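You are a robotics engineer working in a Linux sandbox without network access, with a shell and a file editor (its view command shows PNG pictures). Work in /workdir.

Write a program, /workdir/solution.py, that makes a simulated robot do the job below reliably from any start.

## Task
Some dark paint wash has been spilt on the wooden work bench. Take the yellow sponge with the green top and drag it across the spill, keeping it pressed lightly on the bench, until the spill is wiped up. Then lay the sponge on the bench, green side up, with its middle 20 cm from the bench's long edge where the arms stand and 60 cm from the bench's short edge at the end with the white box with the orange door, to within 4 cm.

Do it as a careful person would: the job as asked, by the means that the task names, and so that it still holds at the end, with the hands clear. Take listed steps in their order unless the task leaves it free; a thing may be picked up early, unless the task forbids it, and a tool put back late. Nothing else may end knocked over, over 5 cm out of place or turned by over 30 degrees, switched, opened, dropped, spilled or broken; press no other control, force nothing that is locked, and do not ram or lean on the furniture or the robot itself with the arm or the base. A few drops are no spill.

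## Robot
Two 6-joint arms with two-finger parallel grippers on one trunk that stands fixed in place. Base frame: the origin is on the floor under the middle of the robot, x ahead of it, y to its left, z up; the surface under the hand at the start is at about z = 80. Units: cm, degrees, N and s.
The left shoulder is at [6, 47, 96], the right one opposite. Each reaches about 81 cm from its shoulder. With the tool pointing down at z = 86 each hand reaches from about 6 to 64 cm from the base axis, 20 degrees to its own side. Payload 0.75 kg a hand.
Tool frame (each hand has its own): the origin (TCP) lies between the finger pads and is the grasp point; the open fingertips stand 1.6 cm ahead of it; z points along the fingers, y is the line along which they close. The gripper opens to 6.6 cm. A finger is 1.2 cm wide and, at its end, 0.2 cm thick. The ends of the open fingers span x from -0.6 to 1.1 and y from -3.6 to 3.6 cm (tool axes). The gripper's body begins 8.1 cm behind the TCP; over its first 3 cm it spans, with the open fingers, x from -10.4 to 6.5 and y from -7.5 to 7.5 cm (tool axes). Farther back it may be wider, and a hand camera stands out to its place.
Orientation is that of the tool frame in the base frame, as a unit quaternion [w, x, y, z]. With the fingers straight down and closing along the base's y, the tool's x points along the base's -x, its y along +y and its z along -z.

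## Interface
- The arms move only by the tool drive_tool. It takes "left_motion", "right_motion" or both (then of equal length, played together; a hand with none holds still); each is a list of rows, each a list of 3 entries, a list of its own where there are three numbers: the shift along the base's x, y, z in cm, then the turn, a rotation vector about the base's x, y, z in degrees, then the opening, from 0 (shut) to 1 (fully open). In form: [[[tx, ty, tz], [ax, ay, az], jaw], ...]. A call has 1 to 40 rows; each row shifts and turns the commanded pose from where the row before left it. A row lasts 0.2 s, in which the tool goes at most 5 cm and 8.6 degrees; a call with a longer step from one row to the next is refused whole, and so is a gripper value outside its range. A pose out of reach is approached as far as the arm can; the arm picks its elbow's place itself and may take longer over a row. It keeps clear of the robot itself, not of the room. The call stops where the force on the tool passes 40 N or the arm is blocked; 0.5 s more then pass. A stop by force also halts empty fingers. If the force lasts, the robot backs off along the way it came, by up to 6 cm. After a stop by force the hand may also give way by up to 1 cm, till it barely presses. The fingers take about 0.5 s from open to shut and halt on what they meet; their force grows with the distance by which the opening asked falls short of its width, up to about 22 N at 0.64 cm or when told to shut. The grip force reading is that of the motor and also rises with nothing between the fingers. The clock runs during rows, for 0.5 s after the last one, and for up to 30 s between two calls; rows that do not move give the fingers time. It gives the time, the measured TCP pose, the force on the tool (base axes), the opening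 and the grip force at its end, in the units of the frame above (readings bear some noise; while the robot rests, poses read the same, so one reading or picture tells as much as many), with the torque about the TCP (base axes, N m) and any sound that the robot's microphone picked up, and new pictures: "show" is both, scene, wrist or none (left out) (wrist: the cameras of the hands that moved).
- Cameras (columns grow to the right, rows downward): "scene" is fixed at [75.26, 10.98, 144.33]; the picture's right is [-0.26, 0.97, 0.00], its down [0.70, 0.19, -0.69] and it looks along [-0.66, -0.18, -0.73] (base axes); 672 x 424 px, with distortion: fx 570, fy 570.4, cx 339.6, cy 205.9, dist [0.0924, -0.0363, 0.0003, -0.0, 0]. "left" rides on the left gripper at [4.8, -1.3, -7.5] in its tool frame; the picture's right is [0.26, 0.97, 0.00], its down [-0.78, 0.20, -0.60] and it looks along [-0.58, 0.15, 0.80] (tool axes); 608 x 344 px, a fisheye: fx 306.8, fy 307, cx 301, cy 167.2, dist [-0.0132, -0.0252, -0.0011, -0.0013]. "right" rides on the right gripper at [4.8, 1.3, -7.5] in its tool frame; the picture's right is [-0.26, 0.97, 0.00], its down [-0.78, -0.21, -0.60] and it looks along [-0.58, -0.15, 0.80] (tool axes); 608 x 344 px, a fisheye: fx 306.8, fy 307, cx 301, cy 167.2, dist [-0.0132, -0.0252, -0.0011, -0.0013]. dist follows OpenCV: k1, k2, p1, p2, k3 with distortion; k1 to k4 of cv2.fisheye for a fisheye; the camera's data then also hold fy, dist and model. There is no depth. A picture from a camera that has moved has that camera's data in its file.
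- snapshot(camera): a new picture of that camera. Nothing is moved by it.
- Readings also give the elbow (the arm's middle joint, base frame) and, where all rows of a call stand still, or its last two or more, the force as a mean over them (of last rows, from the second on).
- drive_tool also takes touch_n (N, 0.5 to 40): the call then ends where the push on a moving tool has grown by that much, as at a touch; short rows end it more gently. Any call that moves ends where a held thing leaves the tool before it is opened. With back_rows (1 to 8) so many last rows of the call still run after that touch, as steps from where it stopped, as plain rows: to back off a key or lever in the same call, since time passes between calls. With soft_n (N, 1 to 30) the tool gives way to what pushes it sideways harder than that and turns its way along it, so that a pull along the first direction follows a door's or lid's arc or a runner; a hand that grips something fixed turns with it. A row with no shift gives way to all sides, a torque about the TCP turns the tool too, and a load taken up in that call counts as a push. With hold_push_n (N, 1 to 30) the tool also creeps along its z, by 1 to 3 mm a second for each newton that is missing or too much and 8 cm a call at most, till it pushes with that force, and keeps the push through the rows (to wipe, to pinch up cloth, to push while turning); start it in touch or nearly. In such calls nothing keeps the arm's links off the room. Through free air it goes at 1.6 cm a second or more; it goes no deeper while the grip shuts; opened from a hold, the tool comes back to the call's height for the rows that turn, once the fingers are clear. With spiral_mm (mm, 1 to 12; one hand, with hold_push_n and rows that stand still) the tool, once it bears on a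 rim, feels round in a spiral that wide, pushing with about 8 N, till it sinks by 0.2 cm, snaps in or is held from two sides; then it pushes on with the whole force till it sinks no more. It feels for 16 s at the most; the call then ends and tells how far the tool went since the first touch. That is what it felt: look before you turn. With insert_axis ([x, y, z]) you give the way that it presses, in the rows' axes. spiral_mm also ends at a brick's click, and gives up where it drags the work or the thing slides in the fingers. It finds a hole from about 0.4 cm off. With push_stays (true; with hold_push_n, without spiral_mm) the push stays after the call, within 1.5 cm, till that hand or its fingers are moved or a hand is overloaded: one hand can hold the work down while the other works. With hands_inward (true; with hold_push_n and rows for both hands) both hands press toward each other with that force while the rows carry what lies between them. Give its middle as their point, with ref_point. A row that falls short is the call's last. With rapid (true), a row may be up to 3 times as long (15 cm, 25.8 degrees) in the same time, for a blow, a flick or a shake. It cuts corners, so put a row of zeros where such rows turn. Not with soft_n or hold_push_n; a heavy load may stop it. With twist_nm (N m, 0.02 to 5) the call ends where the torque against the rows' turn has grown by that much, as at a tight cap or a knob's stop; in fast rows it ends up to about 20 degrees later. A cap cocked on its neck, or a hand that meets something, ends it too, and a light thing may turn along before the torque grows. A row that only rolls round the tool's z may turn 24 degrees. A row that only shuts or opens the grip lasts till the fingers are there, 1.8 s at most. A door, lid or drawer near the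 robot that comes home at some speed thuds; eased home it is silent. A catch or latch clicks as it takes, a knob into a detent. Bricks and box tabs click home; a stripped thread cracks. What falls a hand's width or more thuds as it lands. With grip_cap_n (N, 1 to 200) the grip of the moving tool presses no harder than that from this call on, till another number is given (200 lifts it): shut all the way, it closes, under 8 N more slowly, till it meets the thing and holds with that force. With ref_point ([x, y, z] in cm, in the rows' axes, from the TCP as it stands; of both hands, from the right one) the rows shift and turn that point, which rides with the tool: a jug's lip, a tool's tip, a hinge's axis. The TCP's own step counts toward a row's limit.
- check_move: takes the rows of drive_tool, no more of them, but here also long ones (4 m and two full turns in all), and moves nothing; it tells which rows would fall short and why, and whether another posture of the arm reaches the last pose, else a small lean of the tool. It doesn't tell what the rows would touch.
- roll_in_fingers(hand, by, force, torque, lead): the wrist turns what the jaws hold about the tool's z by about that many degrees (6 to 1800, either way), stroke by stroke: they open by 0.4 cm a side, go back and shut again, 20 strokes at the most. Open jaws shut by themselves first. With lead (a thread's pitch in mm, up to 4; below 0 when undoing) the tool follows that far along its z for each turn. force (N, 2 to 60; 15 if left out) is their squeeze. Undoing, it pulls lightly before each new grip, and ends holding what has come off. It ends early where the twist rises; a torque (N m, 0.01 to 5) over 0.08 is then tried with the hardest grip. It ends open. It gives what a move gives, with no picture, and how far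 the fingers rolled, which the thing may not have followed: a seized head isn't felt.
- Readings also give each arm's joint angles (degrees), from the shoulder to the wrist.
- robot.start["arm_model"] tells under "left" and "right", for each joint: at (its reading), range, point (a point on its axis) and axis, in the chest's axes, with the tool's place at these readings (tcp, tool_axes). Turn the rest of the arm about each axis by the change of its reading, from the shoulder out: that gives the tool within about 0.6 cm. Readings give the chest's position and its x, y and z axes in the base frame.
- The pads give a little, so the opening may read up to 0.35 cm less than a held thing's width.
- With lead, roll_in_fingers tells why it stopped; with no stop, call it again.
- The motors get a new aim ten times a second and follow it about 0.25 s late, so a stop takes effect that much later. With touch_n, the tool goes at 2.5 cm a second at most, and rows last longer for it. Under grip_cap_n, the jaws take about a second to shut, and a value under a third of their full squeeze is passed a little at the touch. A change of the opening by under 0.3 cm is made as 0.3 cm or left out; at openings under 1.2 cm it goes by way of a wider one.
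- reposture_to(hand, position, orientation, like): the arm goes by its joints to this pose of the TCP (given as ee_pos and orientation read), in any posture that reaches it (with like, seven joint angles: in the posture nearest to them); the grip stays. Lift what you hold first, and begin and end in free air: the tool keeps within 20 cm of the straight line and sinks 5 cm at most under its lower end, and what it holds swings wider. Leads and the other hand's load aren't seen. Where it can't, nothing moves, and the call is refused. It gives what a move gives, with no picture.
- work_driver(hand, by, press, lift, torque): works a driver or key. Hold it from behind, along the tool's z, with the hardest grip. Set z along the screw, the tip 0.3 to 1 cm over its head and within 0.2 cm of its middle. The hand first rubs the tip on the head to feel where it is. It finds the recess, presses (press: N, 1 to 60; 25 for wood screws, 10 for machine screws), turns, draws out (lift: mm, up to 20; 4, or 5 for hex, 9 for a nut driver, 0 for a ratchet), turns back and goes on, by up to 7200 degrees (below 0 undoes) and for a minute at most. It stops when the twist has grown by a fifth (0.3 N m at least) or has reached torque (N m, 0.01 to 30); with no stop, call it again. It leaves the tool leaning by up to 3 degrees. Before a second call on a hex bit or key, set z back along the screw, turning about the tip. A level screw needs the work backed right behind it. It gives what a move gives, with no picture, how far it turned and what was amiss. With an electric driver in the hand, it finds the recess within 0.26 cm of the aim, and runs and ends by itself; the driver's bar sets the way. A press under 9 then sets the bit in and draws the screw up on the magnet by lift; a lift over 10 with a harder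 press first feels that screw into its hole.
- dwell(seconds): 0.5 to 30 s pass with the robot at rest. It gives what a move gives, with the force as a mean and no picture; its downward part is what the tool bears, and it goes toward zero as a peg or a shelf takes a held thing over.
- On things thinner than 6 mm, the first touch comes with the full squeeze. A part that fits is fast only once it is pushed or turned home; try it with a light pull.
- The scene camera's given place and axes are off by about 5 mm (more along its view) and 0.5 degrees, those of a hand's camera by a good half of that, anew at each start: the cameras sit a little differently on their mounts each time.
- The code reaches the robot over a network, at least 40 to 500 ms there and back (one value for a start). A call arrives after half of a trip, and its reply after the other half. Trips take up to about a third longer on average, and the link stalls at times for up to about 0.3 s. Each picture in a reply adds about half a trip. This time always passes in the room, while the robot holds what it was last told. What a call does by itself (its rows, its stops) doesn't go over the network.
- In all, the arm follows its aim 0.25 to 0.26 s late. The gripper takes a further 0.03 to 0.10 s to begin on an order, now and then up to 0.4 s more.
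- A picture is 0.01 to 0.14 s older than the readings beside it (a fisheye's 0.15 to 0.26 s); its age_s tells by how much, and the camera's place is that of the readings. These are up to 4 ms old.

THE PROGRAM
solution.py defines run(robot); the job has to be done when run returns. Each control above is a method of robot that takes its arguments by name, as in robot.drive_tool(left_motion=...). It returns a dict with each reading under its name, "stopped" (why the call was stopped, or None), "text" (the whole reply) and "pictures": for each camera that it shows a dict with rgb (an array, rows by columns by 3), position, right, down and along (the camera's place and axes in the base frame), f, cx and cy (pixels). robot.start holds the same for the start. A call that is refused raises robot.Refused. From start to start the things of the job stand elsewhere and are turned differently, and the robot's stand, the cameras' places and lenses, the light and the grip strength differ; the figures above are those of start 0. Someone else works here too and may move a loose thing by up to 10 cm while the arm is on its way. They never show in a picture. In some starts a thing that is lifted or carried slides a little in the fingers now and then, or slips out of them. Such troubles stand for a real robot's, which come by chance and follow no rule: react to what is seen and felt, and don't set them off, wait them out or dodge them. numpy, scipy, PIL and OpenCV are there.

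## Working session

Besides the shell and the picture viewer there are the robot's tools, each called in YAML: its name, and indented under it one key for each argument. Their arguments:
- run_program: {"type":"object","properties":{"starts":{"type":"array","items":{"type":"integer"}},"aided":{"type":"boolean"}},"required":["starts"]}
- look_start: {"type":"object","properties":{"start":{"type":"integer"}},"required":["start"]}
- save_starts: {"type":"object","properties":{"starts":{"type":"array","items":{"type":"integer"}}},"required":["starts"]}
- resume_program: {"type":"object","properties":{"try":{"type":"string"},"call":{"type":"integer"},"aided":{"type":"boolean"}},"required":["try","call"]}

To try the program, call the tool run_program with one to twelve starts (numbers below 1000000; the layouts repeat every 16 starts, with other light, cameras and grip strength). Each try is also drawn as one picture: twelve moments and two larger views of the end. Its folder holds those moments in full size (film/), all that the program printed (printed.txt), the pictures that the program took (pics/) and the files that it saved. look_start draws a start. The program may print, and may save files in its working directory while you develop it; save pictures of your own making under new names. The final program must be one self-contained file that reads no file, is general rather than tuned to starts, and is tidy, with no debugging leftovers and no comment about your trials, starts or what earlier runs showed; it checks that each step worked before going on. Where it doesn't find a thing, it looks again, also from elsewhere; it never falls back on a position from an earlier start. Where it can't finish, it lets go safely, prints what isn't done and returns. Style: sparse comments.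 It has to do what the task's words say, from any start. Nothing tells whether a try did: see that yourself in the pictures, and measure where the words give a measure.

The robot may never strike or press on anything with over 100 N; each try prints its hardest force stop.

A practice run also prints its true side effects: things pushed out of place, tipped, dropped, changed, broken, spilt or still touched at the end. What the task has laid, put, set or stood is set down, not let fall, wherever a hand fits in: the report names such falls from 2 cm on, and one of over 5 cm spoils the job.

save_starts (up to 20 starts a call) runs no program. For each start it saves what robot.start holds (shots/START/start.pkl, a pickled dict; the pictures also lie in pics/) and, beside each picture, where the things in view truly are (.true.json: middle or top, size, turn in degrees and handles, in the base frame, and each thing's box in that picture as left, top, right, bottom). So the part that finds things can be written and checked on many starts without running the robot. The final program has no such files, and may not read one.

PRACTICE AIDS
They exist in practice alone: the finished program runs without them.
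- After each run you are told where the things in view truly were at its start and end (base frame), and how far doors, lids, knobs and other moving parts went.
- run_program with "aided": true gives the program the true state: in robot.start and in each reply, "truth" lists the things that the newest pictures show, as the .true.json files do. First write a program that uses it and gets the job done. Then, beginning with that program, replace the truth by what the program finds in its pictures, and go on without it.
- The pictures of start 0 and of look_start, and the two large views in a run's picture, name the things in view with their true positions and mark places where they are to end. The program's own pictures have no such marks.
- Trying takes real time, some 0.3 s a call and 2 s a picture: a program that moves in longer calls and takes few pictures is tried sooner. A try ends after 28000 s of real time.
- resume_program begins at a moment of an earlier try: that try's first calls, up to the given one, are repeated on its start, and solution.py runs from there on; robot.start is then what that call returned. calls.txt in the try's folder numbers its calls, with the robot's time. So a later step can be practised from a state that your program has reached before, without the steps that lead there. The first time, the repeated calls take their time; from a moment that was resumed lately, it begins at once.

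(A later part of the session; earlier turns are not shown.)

View /workdir/dev/m.jpg

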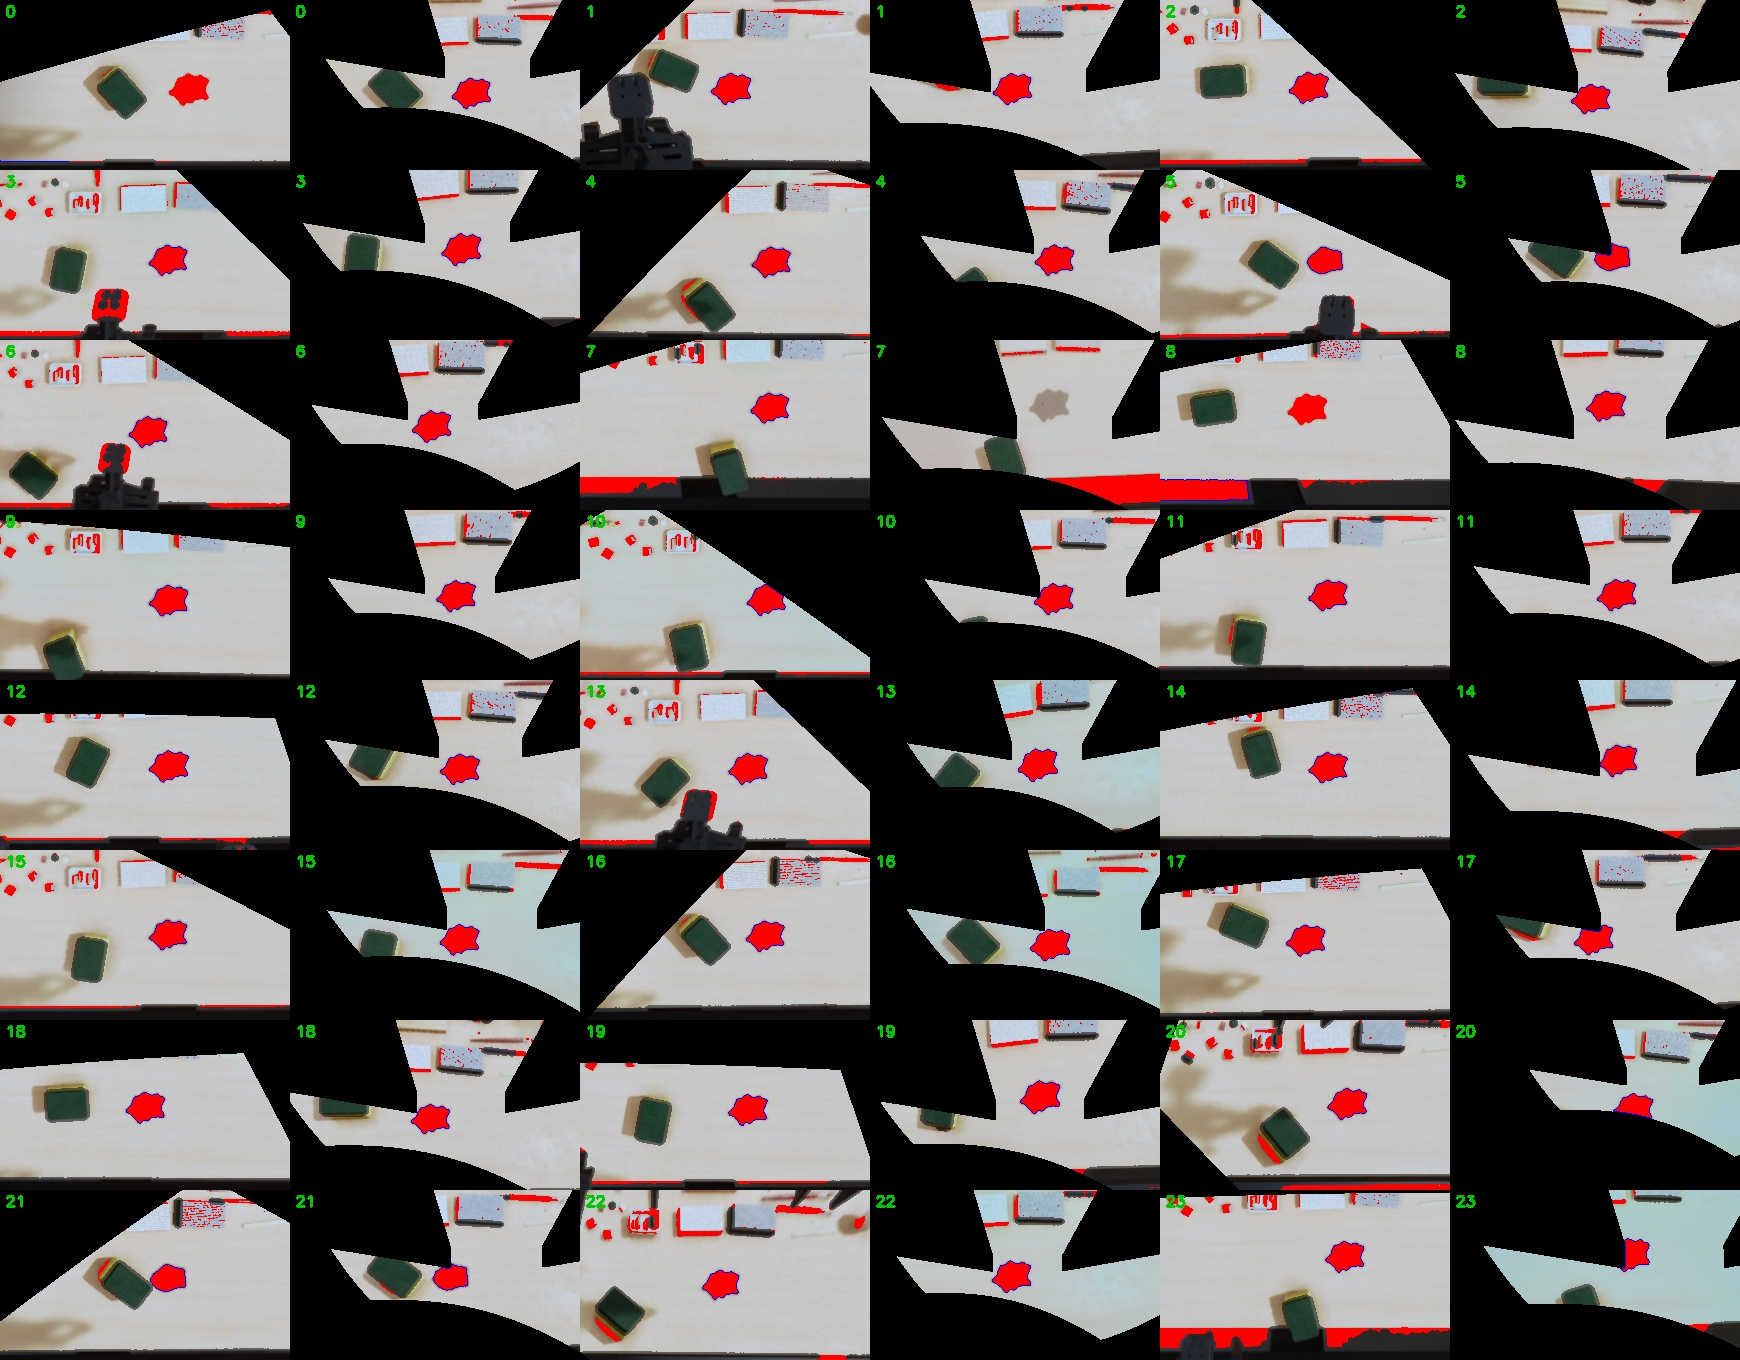

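```bash
cd /workdir; ls runs; cat dev/e4.py; for r in 006 007 008; do echo == $r; cut -c1-210 runs/${r}_start3/printed.txt | head -75; done | head -210
```

```text
002_start8
003_start0
006_start3
007_start3
008_start3
009_start3
def pose_for(seen,yaw,lean,low,roll,across,height):
    """toe of the low finger at across (from the sponge's middle, toward the push) and height over its top"""
    rot=attitude(yaw,lean,-low*roll)
    toe=np.array([0.6,low*3.33,1.6])
    p=np.array([*(seen.xy-low*heading(yaw+90)*across),SPONGE_TOP+height-seen.rise])
    return p-rot.apply(toe),seen.tilt.inv()*rot
def where(L,seen,yaw,low):
    out=[]
    for s in (low,-low):
        p=L.pos+(seen.tilt*L.rot).apply([0.6,s*3.33,1.6])
        out.append([(p[:2]-seen.xy)@heading(yaw),-low*(p[:2]-seen.xy)@heading(yaw+90),p[2]+seen.rise-SPONGE_TOP])
    return np.array(out).ravel()
def run(robot):
    robot=Spy(robot)
    try: trial(robot)
    finally: robot.save()
def trial(robot):
    rig=Rig(robot); L,Rr=rig.hands['left'],rig.hands['right']
    Rr.go([30,-35,100],attitude(0),tries=1)
    seen=find_sponge(rig.scene()); show('scene',seen,robot)
    for lean,flip in ((25,-1),(25,1),(0,-1)):
        radial=bearing(seen.xy-L.shoulder[:2])
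        yaw=radial+wrap(seen.yaw-radial,180)
        low=flip*(1 if wrap(yaw-radial)>0 else -1)
        print('=== lean',lean,'low',low)
        robot.verbose=False
        for roll,across,h in ((0,-3.3,8),(14,-4.4,3),(14,-4.2,1)):
            p,rot=pose_for(seen,yaw,lean,low,roll,across,h)
            L.go(p,rot,within=0.5 if h>2 else 0.25,tries=2,speed=2)
            s=find_sponge(L.look())
            if s is None: s=find_sponge(rig.scene()); show('scene again',s,robot)
            seen=s or seen; yaw+=wrap(seen.yaw-yaw,180)
        show('hand',s,robot)
        L.go(*pose_for(seen,yaw,lean,low,14,-4.0,-0.7),within=.25,tries=2,speed=.6); print('toes',where(L,seen,yaw,low))
        robot.verbose=True
        ok=True
        for roll,across,h in ((14,-3.4,-.7),(14,-2.9,-.7),(14,-2.4,-.7),(11,-2.2,-.7),(8,-2.0,-.7),(5,-1.8,-.75),(2,-1.6,-.8),(0,-1.5,-1.2)):
            L.go(*pose_for(seen,yaw,lean,low,roll,across,h),within=.01,tries=1,speed=.5)
            s=find_sponge(L.look(),8); print('step',roll,across,'toes',where(L,seen,yaw,low),'rel',s and where(L,s,yaw,low),s and np.round(wrap(s.yaw-angles(seen.tilt*L.rot)[0],180),1),robot.tr())
            if robot.truth['tilt']>12: ok=False; break
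        if ok:
            L.go(*pose_for(seen,yaw,lean,low,0,-1.5,-2.2),within=.3,tries=2,speed=.5)
            L.grip(0.7); L.look(); print(robot.tr())
            L.grip(1.0)
        for i in range(4):
            L.shift([0,0,1.5],speed=.75)
            s=find_sponge(L.look(),8); print('lift','toes',where(L,seen,yaw,low),'rel',s and where(L,s,yaw,low),robot.tr())
        if robot.truth['centre'][2]>82: return
        L.go(L.pos+[0,0,5],L.rot,tries=1,speed=1.5)
        s=find_sponge(L.look()); show('after',s,robot)
        seen=s or find_sponge(rig.scene())
== 006
  #1 3s r d [ -5.01 -29.37  -3.8 ] p [ 30.02 -34.93 100.46] [-0.1 -0.8 -0. ] F [11.1, 6.3, 3.6] g 6.6 0.2 
scene (array([36.68, 16.69]), 168.9, 0.03, array([0.07, 0.06])) truth ([37.5, 16.8, 81.6], -11.0, 0)
  #3 6s l d [  3.75  -9.09 -15.03] p [36.31 17.12 92.15] [-10.8  -0.1   0.1] F [-10.1, 9.5, -0.4] g 6.6 0.1 
  #4 7s l d [ 0.37 -0.43 -0.15] p [36.72 16.63 91.88] [-11.1   0.3  -0.2] F [-9.0, 9.9, -0.4] g 6.6 0.0 
hand (array([37.13, 16.16]), 169.9, -0.1, array([ 3.54, -0.26])) truth ([37.5, 16.8, 81.6], -11.0, 0)
  #6 9s l d [ 0.41 -0.47 -3.78] p [37.38 15.94 88.51] [-10.4   0.7  -3.6] F [1.4, -1.7, 5.7] g 6.6 0.0 
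  #7 10s l d [-0.25  0.22 -0.41] p [37.09 16.2  87.81] [-10.2   0.5  -3.5] F [3.0, -3.2, 4.5] g 6.6 0.0 
hand (array([37.17, 16.22]), 170.5, -0.22, array([3.62, 0.03])) truth ([37.5, 16.8, 81.6], -11.0, 0)
  #9 12s l d [ 0.08  0.02 -1.59] p [37.1  16.14 86.39] [-9.9  0.7 -3.7] F [-5.0, 3.3, 2.0] g 6.6 0.0 
  #10 13s l d [ 0.07  0.08 -0.17] p [37.16 16.17 86.31] [-9.4  0.5 -3.9] F [-0.2, -0.5, 5.2] g 6.6 0.1 
  #11 14s l d [ 0.01  0.05 -0.09] p [37.23 16.39 86.09] [-9.1  0.5 -3.4] F [-5.6, 6.3, 1.8] g 6.6 0.1 
  #12 15s l d [-0.06 -0.17  0.13] p [37.13 16.34 86.07] [-9.3  0.5 -3.3] F [-2.1, 3.3, 3.5] g 6.6 0.1 
  #13 16s l d [ 0.04 -0.12  0.15] p [37.09 16.24 86.04] [-9.5  0.6 -3.3] F [-6.1, 5.9, 0.6] g 6.6 0.1 
hand (array([37.14, 16.28]), 170.5, -0.23, array([4.01, 0.24])) truth ([37.5, 16.8, 81.6], -11.0, 0)
  #15 18s l d [0.05 0.04 0.19] p [37.17 16.19 86.08] [-10.    0.4  -3.8] F [3.4, -3.5, 1.8] g 6.6 0.0 
  #16 19s l d [-0.03  0.09  0.15] p [37.13 16.24 85.83] [-10.    0.8  -4. ] F [8.3, -8.8, -0.5] g 6.6 0.0 
  #17 20s l d [0.01 0.04 0.4 ] p [37.05 16.3  85.81] [-8.9  0.5 -3.8] F [3.8, -5.2, -4.7] g 6.6 0.0 
  #18 21s l d [ 0.09 -0.02  0.42] p [37.1  16.43 85.82] [-9.4  0.4 -3.6] F [4.9, -5.8, -6.9] g 6.6 0.1 
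  #19 22s l d [ 0.04 -0.15  0.41] p [37.08 16.45 86.04] [-9.4  0.4 -3.6] F [2.2, -1.1, -9.4] g 6.6 0.1 
hand (array([37.17, 16.26]), 170.6, -0.26, array([3.76, 0.38])) truth ([37.5, 16.8, 81.6], -11.0, 0)
OFFSET 0 seen 0.16873337187729884
  #21 24s l d [ 0.09 -0.19 -0.4 ] p [37.18 16.22 86.1 ] [-9.6  1.2 -3.8] F [-0.4, 0.1, -4.0] g 6.6 0.0 
  #22 26s l d [-0.01  0.04 -0.4 ] p [37.33 16.05 86.15] [-9.6  1.7 -4.1] F [2.8, -3.8, -1.5] g 6.6 0.2 
  #23 27s l d [-0.16  0.21 -0.4 ] p [37.2  16.17 85.91] [-9.6  1.6 -4. ] F [8.5, -7.3, 0.2] g 6.6 0.0 
  #24 28s l d [-0.03  0.09 -0.4 ] p [37.2  16.17 85.86] [-9.5  1.7 -4. ] F [3.1, -3.7, 1.2] g 6.6 0.1 
  #25 29s l d [-0.03  0.09 -0.4 ] p [37.13 16.28 85.69] [-9.5  1.7 -4. ] F [4.4, -5.4, 4.1] g 6.6 0.0 
  #26 31s l d [ 0.04 -0.02 -0.4 ] p [37.16 16.24 85.58] [-9.5  1.7 -4.1] F [-1.6, 0.5, 4.7] g 6.6 0.1 
  #27 32s l d [ 0.01  0.02 -0.4 ] p [37.06 16.39 85.09] [-9.6  0.9 -3.9] F [-4.4, 4.2, 4.7] g 6.6 0.1 
  #28 33s l d [ 0.11 -0.13 -0.4 ] p [37.13 16.35 84.64] [-9.6  0.8 -3.8] F [-11.1, 9.8, 4.7] g 6.6 0.0 
down (array([37.2 , 16.21]), 170.5, 0.17, array([3.72, 0.39])) truth ([37.5, 16.7, 81.4], -11.0, 1)
  #31 36s l d [0. 0. 0.] p [37.27 16.31 84.83] [-9.8  0.7 -3.4] F [-4.1, 3.9, 7.7] g 0.0 17.0 
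([37.6, 16.6, 81.5], -11.0, 0)
  #33 38s l d [0. 0. 3.] p [36.96 16.58 85.78] [-9.6 -1.1 -2.2] F [0.2, 0.4, -9.9] g 0.0 16.9 
  #34 39s l d [ 0.31 -0.27  2.05] p [37.34 16.26 87.93] [-9.6  0.9 -3.6] F [-0.9, -1.4, -8.2] g 0.0 17.2 
lifted None truth ([37.6, 16.6, 81.6], -11.0, 0)
  #36 41s l d [ 0.    0.   -5.23] p [37.77 15.84 84.9 ] [-9.6  3.1 -5. ] F [3.7, -1.4, 5.2] g 0.0 16.6 
  #37 42s l d [-0.43  0.42 -2.2 ] p [37.67 15.89 84.11] [-9.8  2.8 -4.6] F [4.9, -4.4, 2.1] g 0.05 1.1 stopped in row 1 (left hand): the force on the tool passed its limit at 40 N (the readings are from after t
  #38 45s l d [0. 0. 0.] p [37.75 15.58 84.83] [-9.8  3.5 -5.5] F [1.2, -3.7, 5.2] g 6.58 0.0 
  #39 47s l d [0. 0. 9.] p [37.62 15.84 91.85] [-9.9  1.6 -4.2] F [-0.8, -0.1, -8.8] g 6.58 0.0 
  #40 48s l d [ 0.13 -0.26  1.98] p [37.82 15.63 93.81] [-9.2  3.  -5.3] F [1.2, -0.1, -8.4] g 6.58 0.0 
after (array([37.65, 17.92]), 169.8, -0.21, array([ 3.07, -0.61])) truth ([37.9, 18.6, 81.6], -11.0, 0)
  #42 50s l d [-0.13  2.54 -1.81] p [37.86 17.83 92.68] [-10.6   1.   -3.6] F [12.3, -11.2, -1.3] g 6.58 0.2 
  #43 51s l d [-0.17  0.34 -0.68] p [37.61 18.21 92.26] [-10.3   0.3  -3.2] F [9.7, -9.0, 0.1] g 6.58 0.0 
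hand (array([37.58, 17.99]), 169.8, -0.19, array([3.43, 0.04])) truth ([37.9, 18.6, 81.6], -11.0, 0)
  #45 53s l d [ 0.02  0.02 -4.07] p [37.83 18.19 89.39] [-10.    1.5  -3.9] F [0.5, -2.4, 5.6] g 6.58 0.0 
  #46 54s l d [-0.2   0.04 -1.2 ] p [37.61 18.35 88.22] [-10.    0.8  -3.5] F [0.8, -0.6, 4.8] g 6.58 0.1 
hand (array([37.56, 18.08]), 170.1, -0.19, array([3.46, 0.31])) truth ([37.9, 18.6, 81.6], -11.0, 0)
  #48 56s l d [-0.01 -0.03 -2.03] p [37.58 18.39 86.23] [-9.9  0.9 -3.4] F [2.8, -1.7, 5.3] g 6.58 0.0 
hand (array([37.57, 18.13]), 170.2, -0.21, array([3.6, 0.4])) truth ([37.9, 18.6, 81.6], -11.0, 0)
hand (array([37.59, 18.13]), 170.2, -0.2, array([3.71, 0.35])) truth ([37.9, 18.6, 81.6], -11.0, 0)
OFFSET 0.25 seen 0.2542550031359346
  #51 58s l d [ 0.05 -0.01 -0.4 ] p [37.59 18.36 85.78] [-10.    1.   -3.5] F [1.7, -1.4, 5.6] g 6.58 0.0 
  #52 60s l d [ 0.04  0.02 -0.4 ] p [37.66 18.34 85.4 ] [-9.9  1.  -3.5] F [1.8, -1.3, 6.8] g 6.58 0.1 
  #53 61s l d [-0.03  0.04 -0.4 ] p [37.59 18.37 84.96] [-9.9  1.  -3.5] F [2.0, -2.2, 4.7] g 6.58 0.1 
  #54 62s l d [ 0.04  0.01 -0.4 ] p [37.59 18.27 84.59] [-9.9  1.3 -3.8] F [1.4, -2.9, 6.4] g 6.58 0.1 
  #55 63s l d [ 0.04  0.11 -0.4 ] p [37.62 18.28 84.3 ] [-9.9  1.1 -3.8] F [-0.5, -0.1, 7.6] g 6.6 0.0 
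  #56 65s l d [ 0.01  0.1  -0.4 ] p [37.68 18.31 84.05] [-10.    1.3  -4. ] F [1.7, -2.9, 7.9] g 6.6 0.7 
  #57 66s l d [-0.05  0.07 -0.4 ] p [37.69 18.31 83.86] [-10.    1.2  -4.2] F [-0.1, -2.0, 11.1] g 6.6 0.2 
  #58 67s l d [-0.06  0.07 -0.4 ] p [37.69 18.35 83.65] [-9.9  1.4 -4. ] F [-1.5, 0.6, 13.0] g 6.6 0.0 
down (array([37.67, 18.09]), -9.6, 1.06, array([3.6 , 0.37])) truth ([37.9, 18.6, 81.0], -11.0, 0)
  #61 71s l d [0. 0. 0.] p [37.85 18.59 83.64] [-9.6  1.6 -3.5] F [2.6, -1.5, 15.0] g 0.0 16.9 
([37.8, 17.8, 81.0], -11.0, 0)
  #63 72s l d [0. 0. 3.] p [37.21 19.13 84.3 ] [-9.4 -1.2 -2.1] F [-0.2, 0.4, -6.6] g 0.0 17.1 
  #64 74s l d [ 0.64 -0.54  2.34] p [37.77 18.67 86.29] [-9.6  1.  -3.1] F [0.4, 1.0, -9.1] g 0.0 16.9 
lifted None truth ([37.4, 18.2, 81.6], -11.0, 0)
  #66 75s l d [ 0.    0.   -3.59] p [38.25 18.21 84.92] [-10.1   3.5  -4.8] F [2.3, -2.3, 4.5] g 0.0 16.9 
  #67 77s l d [-0.48  0.46 -2.22] p [38.11 18.23 84.09] [-10.1   2.6  -4.6] F [6.8, -6.2, 2.0] g 0.03 0.2 stopped in row 1 (left hand): the force on the tool passed its limit at 40 N (the readings are from afte
  #68 79s l d [0. 0. 0.] p [38.2  17.99 84.83] [-10.2   3.7  -5. ] F [-0.8, 0.6, 6.8] g 6.6 0.1 
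  #69 81s l d [0. 0. 9.] p [37.95 18.24 91.85] [-10.2   1.5  -3.8] F [0.3, -0.5, -9.1] g 6.6 0.0 
  #70 82s l d [ 0.25 -0.25  1.98] p [38.26 18.01 93.71] [-10.1   3.3  -5. ] F [-0.4, -0.9, -8.5] g 6.6 0.1 
after (array([37.6 , 19.41]), 171.1, -0.27, array([ 2.96, -0.38])) truth ([37.8, 20.1, 81.6], -10.0, 0)
  #72 84s l d [-0.74  0.9  -1.71] p [37.77 18.5  93.34] [-9.1  1.9 -4.2] F [6.9, -6.5, 0.4] g 6.6 0.0 
  #73 85s l d [-0.25  0.41 -1.34] p [37.58 18.87 92.88] [-8.7  1.  -3.6] F [0.1, -1.0, 4.1] g 6.6 0.1 
hand (array([37.55, 19.46]), 171.1, -0.16, array([ 3.15, -0.4 ])) truth ([37.8, 20.1, 81.6], -10.0, 0)
  #75 87s l d [-0.1   0.1  -4.72] p [37.43 19.18 88.2 ] [-8.6 -0.1 -2.8] F [1.6, -1.3, 6.1] g 6.6 0.1 
== 007
  #1 3s r d [ -5.01 -29.37  -3.8 ] p [ 30.01 -34.91 100.47] [-0.1 -0.8 -0.1] F [11.0, 6.2, 3.6] g 6.6 0.2 
scene (array([36.68, 16.69]), 168.9, 0.03, array([0.07, 0.06])) truth ([37.5, 16.8, 81.6], -11.0, 0)
=== lean 0 low 1
  #3 6s l d [  4.33  -9.24 -14.26] p [36.88 16.93 92.94] [-10.7   0.1  -0.1] F [-10.3, 9.6, -0.6] g 6.6 0.1 
  #4 7s l d [ 0.38 -0.39 -0.17] p [37.34 16.45 92.65] [-11.    0.3  -0.2] F [-9.8, 10.3, -1.8] g 6.6 0.0 
hand (array([37.18, 16.09]), 169.9, -0.13, array([ 3.28, -0.62])) truth ([37.5, 16.8, 81.6], -11.0, 0)
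toes [-0.45 -3.81  7.9  -0.56  2.84  7.53]
  #6 9s l d [ 0.71  1.06 -3.96] p [38.09 17.37 88.02] [-10.5  -0.9 -16.5] F [9.9, -7.0, -0.3] g 6.6 0.0 
  #7 10s l d [-0.04  0.14  0.67] p [37.93 17.52 88.14] [ -9.8  -0.6 -17.3] F [12.9, -9.7, -3.0] g 6.6 0.0 
hand (array([37.57, 16.41]), 171.1, -0.45, array([3.33, 0.76])) truth ([37.5, 16.8, 81.6], -11.0, 0)
toes [-0.45 -4.01  2.15 -0.51  2.45  3.77]
  #9 12s l d [ 0.45  0.13 -1.13] p [38.42 17.61 87.48] [ -9.6   1.7 -17.7] F [10.9, -7.0, -1.2] g 6.6 0.1 
  #10 14s l d [-0.04  0.04 -0.47] p [38.53 17.72 87.4 ] [ -9.4   2.  -17.5] F [5.4, -3.3, -0.2] g 6.6 0.1 
hand (array([37.6 , 16.46]), 171.1, -0.46, array([3.26, 0.8 ])) truth ([37.5, 16.8, 81.6], -11.0, 0)
toes [ 0.15 -4.22  1.35  0.14  2.24  3.01]
  #12 16s l d [-0.16 -0.21 -2.08] p [38.5  17.5  86.06] [ -9.2   2.3 -17.2] F [1.1, 0.2, 5.0] g 6.6 0.1 
  #13 17s l d [-0.13  0.01 -0.74] p [38.26 17.51 85.24] [ -9.2   1.3 -17. ] F [-4.7, 3.3, 3.2] g 6.6 0.1 
toes [-0.11 -3.99 -0.77 -0.11  2.48  0.83]
  #15 20s l d [-0.28 -2.46 -0.88] p [37.93 15.25 84.15] [-8.9  1.  -3.4] F [-10.0, 11.8, 0.2] g 6.6 0.0 
toes [-0.1  -2.18 -1.12 -0.09  4.48 -1.09]
hooked (array([37.09, 15.4 ]), 170.4, -0.25, array([3.58, 0.23])) truth ([37.4, 15.9, 81.6], -11.0, 0)
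toes [ 0.26 -3.32 -0.89  0.26  3.34 -0.91]
  #17 22s l d [ 0.05 -0.2  -1.09] p [37.99 14.95 83.14] [-9.3  1.3 -2.8] F [-3.4, 4.2, 4.3] g 6.6 0.1 
down (array([37.05, 15.16]), 170.5, -0.22, array([3.64, 0.23])) truth ([37.4, 15.7, 81.6], -11.0, 0)
  #20 26s l d [0. 0. 0.] p [38.04 14.92 83.11] [-9.3  1.3 -2.7] F [-6.7, 9.0, 1.7] g 3.45 20.2 
shut None truth ([37.4, 15.7, 81.6], -11.0, 0)
  #22 28s l d [0. 0. 3.] p [37.7  15.26 84.07] [-9.4 -0.7 -1.3] F [0.2, 0.1, -8.3] g 3.25 20.0 
  #23 29s l d [ 0.34 -0.34  2.04] p [38.17 14.82 86.16] [-9.1  1.4 -2.8] F [-1.0, 0.3, -8.6] g 3.25 20.0 
lifted None truth ([37.5, 15.5, 84.7], -10.0, 0)
  #26 31s l d [-0.13  0.1  -3.05] p [38.52 14.49 85.3 ] [-9.2  3.6 -4.2] F [1.3, -1.1, 5.1] g 3.25 19.8 
  #27 32s l d [-0.48  0.43 -2.19] p [38.04 14.9  83.13] [-9.5  1.5 -2.9] F [-1.2, 1.8, 6.8] g 3.27 20.5 
  #28 34s l d [0. 0. 0.] p [37.97 14.99 82.88] [-9.3  1.1 -2.4] F [-4.5, 5.3, 2.4] g 6.58 0.1 
  #29 36s l d [0. 0. 9.] p [37.67 15.24 90.04] [-9.3 -0.9 -1.1] F [0.9, 0.9, -9.0] g 6.58 0.3 
  #30 38s l d [ 0.3  -0.25  1.84] p [37.93 14.98 91.91] [-9.3  0.9 -2.3] F [1.2, 0.1, -8.3] g 6.58 0.0 
after None truth ([37.8, 15.6, 89.7], -11.0, 3)
=== lean 25 low 1
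  #33 41s l d [-4.05  4.56  1.  ] p [34.18 19.18 93.88] [-13.1  25.5  -0.5] F [8.0, -11.2, -0.7] g 6.58 0.1 
  #34 42s l d [-0.3   0.36 -0.97] p [33.85 19.62 93.24] [-12.6  25.7  -0.2] F [7.8, -8.5, 0.7] g 6.58 0.2 
hand None truth ([34.9, 20.1, 91.1], -16.0, 28)
scene again None truth ([34.9, 20.1, 91.1], -16.0, 28)
toes [-0.   -3.36  8.32 -0.04  3.3   8.34]
  #37 44s l d [ 0.37  1.5  -4.58] p [34.06 21.13 88.92] [-12.2  25.2 -13.8] F [5.1, -6.4, -0.1] g 6.58 0.2 
hand None truth ([34.5, 20.9, 86.4], -9.0, 29)
scene again None truth ([34.5, 20.9, 86.4], -9.0, 29)
toes [-0.16 -4.38  3.26 -0.15  2.08  4.86]
  #40 47s l d [ 0.12 -0.21 -2.26] p [34.36 20.87 87.32] [-12.3  25.7 -14.9] F [0.3, -0.8, 6.2] g 6.58 0.0 
  #41 48s l d [-0.18  0.05 -0.66] p [34.22 21.01 86.77] [-11.9  25.3 -14. ] F [2.4, -0.2, 7.7] g 6.58 0.9 
hand None truth ([34.6, 20.8, 84.3], -9.0, 29)
scene again None truth ([34.6, 20.8, 84.2], -9.0, 29)
toes [ 0.01 -4.29  1.1   0.05  2.17  2.72]
  #44 51s l d [-0.08 -0.28 -1.81] p [34.12 20.71 84.83] [-12.3  25.1 -13.8] F [2.0, -0.6, 7.0] g 6.58 0.0 
toes [-0.01 -3.99 -0.83 -0.01  2.48  0.77]
  #46 54s l d [-0.52 -2.44 -0.82] p [33.39 18.64 84.11] [-12.5  24.5  -0.2] F [-9.1, 14.4, 10.5] g 6.58 0.0 
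toes [-0.29 -2.3  -0.81 -0.31  4.36 -0.79]
hooked (array([34.43, 17.91]), 164.1, 0.05, array([-11.68,   2.64])) truth ([35.3, 18.8, 81.9], -17.0, 16)
toes [-1.05 -3.39 -1.41 -1.07  3.12 -0.  ]
  #48 56s l d [ 0.21 -0.37 -1.4 ] p [33.59 18.28 82.31] [-12.1  24.2   0.5] F [-5.9, 8.8, 4.5] g 6.58 0.2 
  #49 57s l d [ 0.01 -0.01  0.4 ] p [33.73 18.1  82.37] [-12.5  24.9   0.4] F [3.4, -4.2, 0.1] g 6.58 1.3 
down (array([35.17, 17.84]), 165.7, -0.18, array([ 4.08, -0.74])) truth ([36.0, 18.1, 81.7], -15.0, 0)
  #52 60s l d [0. 0. 0.] p [33.71 18.12 82.39] [-12.4  25.1   0.4] F [2.6, -2.5, -0.5] g 3.6 19.7 
shut None truth ([36.1, 18.1, 81.7], -13.0, 2)
  #54 62s l d [0. 0. 3.] p [33.26 18.57 84.29] [-12.4  24.1   1.4] F [-0.7, 0.8, -10.1] g 3.25 21.5 
  #55 63s l d [ 0.45 -0.45  1.1 ] p [33.57 17.93 85.42] [-12.4  24.7   0.4] F [0.5, -1.2, -10.6] g 3.25 21.5 
lifted None truth ([36.0, 18.0, 84.7], -13.0, 2)
  #58 65s l d [ 0.14  0.19 -3.03] p [34.19 17.53 84.15] [-12.4  26.8  -1.1] F [0.0, -2.3, 6.2] g 3.25 21.5 
  #59 66s l d [-0.48  0.59 -1.76] p [33.83 18.17 82.39] [-12.4  25.8   0.3] F [1.3, -1.1, 7.5] g 3.25 21.8 
  #60 68s l d [0. 0. 0.] p [33.73 18.22 82.26] [-12.3  25.3   0.2] F [-2.4, 3.6, 3.7] g 6.58 0.2 
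  #61 70s l d [0. 0. 9.] p [33.46 18.68 89.7 ] [-12.3  23.6   1.8] F [0.6, 0.5, -9.2] g 6.55 0.0 
  #62 72s l d [ 0.27 -0.46  1.56] p [33.72 18.2  91.22] [-12.4  25.2   0.3] F [1.5, -1.6, -9.1] g 6.55 0.1 
after (array([35.38, 18.36]), 166.5, -0.14, array([ 3.49, -1.28])) truth ([36.0, 18.8, 81.6], -14.0, 0)
=== lean 25 low -1
  #64 73s l d [1.54 0.22 1.83] p [35.18 18.3  92.84] [-13.4  24.5  -3.7] F [0.8, -1.8, -7.5] g 6.55 0.0 
hand (array([35.67, 18.28]), 166.6, -0.32, array([ 3.39, -1.49])) truth ([36.0, 18.8, 81.6], -14.0, 0)
toes [-0.35 -3.42  7.62 -0.35  3.24  7.61]
  #66 76s l d [-0.   -1.53 -3.86] p [35.52 16.67 90.46] [-13.9  25.6   8.7] F [-6.3, 10.9, 0.3] g 6.55 0.0 
== 008
  #1 3s r d [ -5.01 -29.37  -3.8 ] p [ 30.02 -34.93 100.46] [-0.1 -0.8 -0. ] F [11.1, 6.3, 3.6] g 6.6 0.2 
scene (array([36.68, 16.69]), 168.9, 0.03, array([0.07, 0.06])) truth ([37.5, 16.8, 81.6], -11.0, 0)
=== lean 25 low -1
hand (array([36.69, 16.42]), 169.5, 0.12, array([ 3.53, -1.61])) truth ([37.5, 16.8, 81.6], -11.0, 0)
toes [-0.08 -4.17 -0.53 -0.05  2.3   1.07]
  #12 16s l d [ 0.2   0.74 -0.17] p [36.32 15.92 84.4 ] [-11.1  23.4  10.4] F [2.6, -5.6, 2.6] g 6.6 0.1 
step 14 -3.4 toes [-0.18 -3.37 -1.15 -0.14  3.09  0.48] rel [-0.09 -3.34 -1.24 -0.04  3.11  0.41] 0.6 ([37.5, 16.8, 81.6], -11.0, 0)
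  #14 18s l d [0.23 0.44 0.44] p [36.46 16.54 84.11] [-10.6  23.4  10.9] F [5.2, -10.1, -2.7] g 6.6 0.0 
step 14 -2.9 toes [-0.13 -2.71 -1.47 -0.15  3.73  0.22] rel [-0.07 -3.32 -1.53 -0.08  3.12  0.17] -0.2 ([37.7, 17.4, 81.6], -11.0, 0)
  #16 20s l d [0.18 0.31 0.73] p [36.67 16.94 84.43] [-10.9  23.6  10.6] F [7.8, -12.7, -5.7] g 6.6 0.0 
step 14 -2.4 toes [-0.01 -2.29 -1.13  0.01  4.16  0.52] rel [-0.01 -3.26 -1.23  0.01  3.18  0.46] 0.0 ([37.8, 17.7, 81.6], -11.0, 0)
  #18 21s l d [0.03 0.23 0.26] p [36.76 17.18 84.78] [-10.5  24.3   7.5] F [7.4, -11.6, -5.5] g 6.6 0.1 
step 11 -2.2 toes [ 0.07 -2.17 -0.62  0.05  4.36  0.67] rel [ 0.03 -3.3  -0.78  0.02  3.22  0.55] -0.0 ([37.8, 17.9, 81.6], -11.0, 0)
  #20 23s l d [-0.    0.3  -0.24] p [36.71 17.47 84.55] [-10.7  24.1   4.2] F [8.0, -11.7, -6.0] g 6.6 0.1 
step 8 -2.0 toes [-0.05 -2.02 -0.68 -0.04  4.57  0.24] rel [-0.18 -3.28 -0.92 -0.16  3.31  0.04] 0.1 ([37.8, 18.0, 81.6], -11.0, 0)
  #22 24s l d [ 0.1   0.32 -0.23] p [36.78 17.72 84.31] [-10.2  24.    1.3] F [8.1, -11.7, -6.1] g 6.6 0.0 
step 5 -1.8 toes [ 0.   -1.87 -0.77 -0.05  4.77 -0.18] rel [-0.29 -3.32 -1.1  -0.34  3.31 -0.46] -0.8 ([37.9, 18.2, 81.6], -11.0, 0)
  #24 26s l d [ 0.09  0.36 -0.21] p [36.96 18.13 84.11] [-10.9  24.1  -1.9] F [9.3, -12.2, -6.6] g 6.6 0.1 
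step 2 -1.6 toes [ 0.06 -1.54 -0.79  0.1   5.12 -0.57] rel [-0.3  -3.28 -1.19 -0.27  3.37 -0.93] 0.3 ([38.0, 18.4, 81.6], -12.0, 0)
  #26 28s l d [-0.06  0.11 -0.52] p [36.87 18.15 83.75] [-10.4  24.2  -3.8] F [8.6, -11.7, -5.9] g 6.6 0.0 
step 0 -1.5 toes [-0.   -1.59 -1.04 -0.01  5.07 -1.04] rel [-0.43 -3.37 -1.45 -0.44  3.29 -1.41] 0.2 ([38.0, 18.4, 81.6], -12.0, 0)
  #28 30s l d [ 0.03  0.09 -1.16] p [37.08 18.06 83.65] [-10.4  25.2  -5. ] F [2.4, -3.8, 4.9] g 6.6 0.0 
  #29 32s l d [-0.18  0.18 -1.06] p [36.81 18.28 82.7 ] [-10.6  24.   -4.2] F [-4.1, 4.3, 3.2] g 6.6 0.1 
  #30 34s l d [0. 0. 0.] p [36.78 18.34 82.63] [-10.6  23.8  -4. ] F [-4.7, 3.9, 4.9] g 4.75 3.7 
([38.1, 18.5, 81.6], -12.0, 0)
  #32 36s l d [0. 0. 0.] p [36.79 18.33 82.62] [-10.6  23.8  -4. ] F [-4.1, 4.8, 2.6] g 6.58 0.2 
  #33 37s l d [0.  0.  1.5] p [36.33 18.81 82.53] [-10.5  22.3  -2.7] F [0.0, 0.9, -9.8] g 6.58 0.0 
lift toes [-0.71 -1.01 -2.32 -0.72  5.65 -2.2 ] rel [-1.14 -3.28 -2.84 -1.15  3.37 -2.62] ([38.1, 18.9, 81.6], -13.0, 0)
  #35 39s l d [0.  0.  1.5] p [36.35 18.83 84.02] [-10.5  22.3  -2.7] F [-0.3, 0.1, -10.5] g 6.58 0.0 
lift toes [-0.7  -0.99 -0.83 -0.7   5.67 -0.71] rel [-1.15 -3.28 -1.25 -1.16  3.38 -1.11] ([38.1, 18.9, 81.6], -13.0, 0)
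  #37 41s l d [0.  0.  1.5] p [36.42 18.8  85.57] [-10.5  22.3  -2.7] F [0.4, 0.3, -10.9] g 6.58 0.0 
lift toes [-0.62 -1.01  0.72 -0.63  5.65  0.84] rel [-1.04 -3.31  0.29 -1.05  3.35  0.44] ([38.1, 18.9, 81.6], -13.0, 0)
  #39 43s l d [0.  0.  1.5] p [36.48 18.72 86.96] [-10.5  22.3  -2.7] F [0.9, -0.6, -10.1] g 6.58 0.1 
lift toes [-0.55 -1.07  2.11 -0.56  5.59  2.23] rel [-1.01 -3.39  1.68 -1.02  3.27  1.84] ([38.1, 18.9, 81.6], -13.0, 0)
  #41 45s l d [0. 0. 5.] p [36.59 18.67 92.08] [-10.4  22.3  -2.8] F [1.3, -0.3, -9.1] g 6.58 0.0 
after (array([37.58, 18.48]), 168.3, -0.29, array([ 3.51, -0.69])) truth ([38.1, 18.9, 81.6], -13.0, 0)
=== lean 25 low 1
hand (array([38.09, 18.91]), 169.5, -0.59, array([3.38, 1.1 ])) truth ([38.1, 18.9, 81.6], -13.0, 0)
toes [-0.01 -3.9  -0.76 -0.01  2.57  0.85]
  #53 57s l d [-0.08 -0.49  0.06] p [37.75 19.73 85.25] [-11.1  26.5 -16.8] F [-8.1, 6.2, 2.7] g 6.58 0.1 
step 14 -3.4 toes [-0.35 -3.57 -0.99 -0.37  2.9   0.59] rel [-0.33 -3.54 -1.02 -0.34  2.93  0.55] 0.1 ([38.1, 18.9, 81.6], -13.0, 0)
  #55 59s l d [ 0.22 -0.71  0.3 ] p [38.1 19.1 85.5] [-11.2  26.7 -17. ] F [-7.9, 8.3, 1.3] g 6.58 0.0 
step 14 -2.9 toes [ 0.12 -3.01 -0.74  0.09  3.46  0.85] rel [ 0.1  -3.32 -0.76  0.08  3.15  0.82] -0.6 ([38.1, 18.6, 81.6], -13.0, 0)
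  #57 61s l d [-0.22 -0.57  0.05] p [37.78 18.55 85.55] [-11.1  26.7 -17. ] F [-7.3, 9.3, 3.1] g 6.58 0.0 
step 14 -2.4 toes [-0.1  -2.41 -0.69 -0.11  4.06  0.9 ] rel [-0.03 -3.33 -0.71 -0.03  3.14  0.86] 0.1 ([37.9, 18.1, 81.6], -12.0, 0)
  #59 63s l d [ 0.04 -0.34 -0.15] p [37.84 18.13 85.38] [-10.6  26.5 -14.8] F [-7.9, 9.2, 3.1] g 6.58 0.2 
step 11 -2.2 toes [ 0.01 -2.1  -0.75  0.04  4.42  0.59] rel [ 0.2  -3.31 -0.71  0.22  3.22  0.58] -0.8 ([37.9, 17.9, 81.6], -13.0, 0)
  #61 64s l d [-0.08 -0.23 -0.14] p [37.8  17.95 85.33] [-10.8  26.9 -11. ] F [-7.5, 9.9, 3.1] g 6.58 0.1 
step 8 -2.0 toes [ 0.03 -2.06 -0.61  0.03  4.53  0.31] rel [ 0.42 -3.42 -0.45  0.41  3.19  0.4 ] -0.7 ([37.9, 17.9, 81.6], -12.0, 0)
  #63 66s l d [-0.09 -0.36 -0.3 ] p [37.73 17.57 84.96] [-10.8  26.6  -8.2] F [-7.0, 10.5, 2.5] g 6.58 0.1 
step 5 -1.8 toes [ 0.03 -1.78 -0.82  0.02  4.85 -0.23] rel [ 0.52 -3.3  -0.59  0.49  3.34 -0.08] -0.9 ([37.9, 17.8, 81.6], -13.0, 0)
  #65 68s l d [-0.08 -0.27 -0.15] p [37.66 17.32 84.75] [-10.7  26.8  -4.8] F [-7.4, 10.2, 3.0] g 6.58 0.0 
step 2 -1.6 toes [ 0.01 -1.63 -0.84  0.    5.02 -0.65] rel [ 0.59 -3.33 -0.5   0.57  3.33 -0.4 ] -1.2 ([37.9, 17.7, 81.6], -13.0, 0)
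  #67 70s l d [-0.04 -0.18 -0.45] p [37.54 17.14 84.39] [-10.7  26.8  -3.2] F [-7.5, 10.9, 3.4] g 6.58 0.0 
step 0 -1.5 toes [-0.07 -1.48 -1.11 -0.09  5.18 -1.1 ] rel [ 0.57 -3.32 -0.7   0.55  3.34 -0.76] -1.1 ([37.9, 17.5, 81.6], -13.0, 0)
  #69 72s l d [ 0.08 -0.   -1.09] p [37.68 16.96 83.24] [-10.6  26.6  -2.8] F [-7.1, 9.5, 2.9] g 6.58 0.0 
  #70 74s l d [0. 0. 0.] p [37.83 16.9  83.31] [-10.3  26.8  -3. ] F [-2.0, 2.9, 0.6] g 4.8 4.0 stopped in row 4 (left hand): the held thing left the tool; the commanded pose is now the measured one
```

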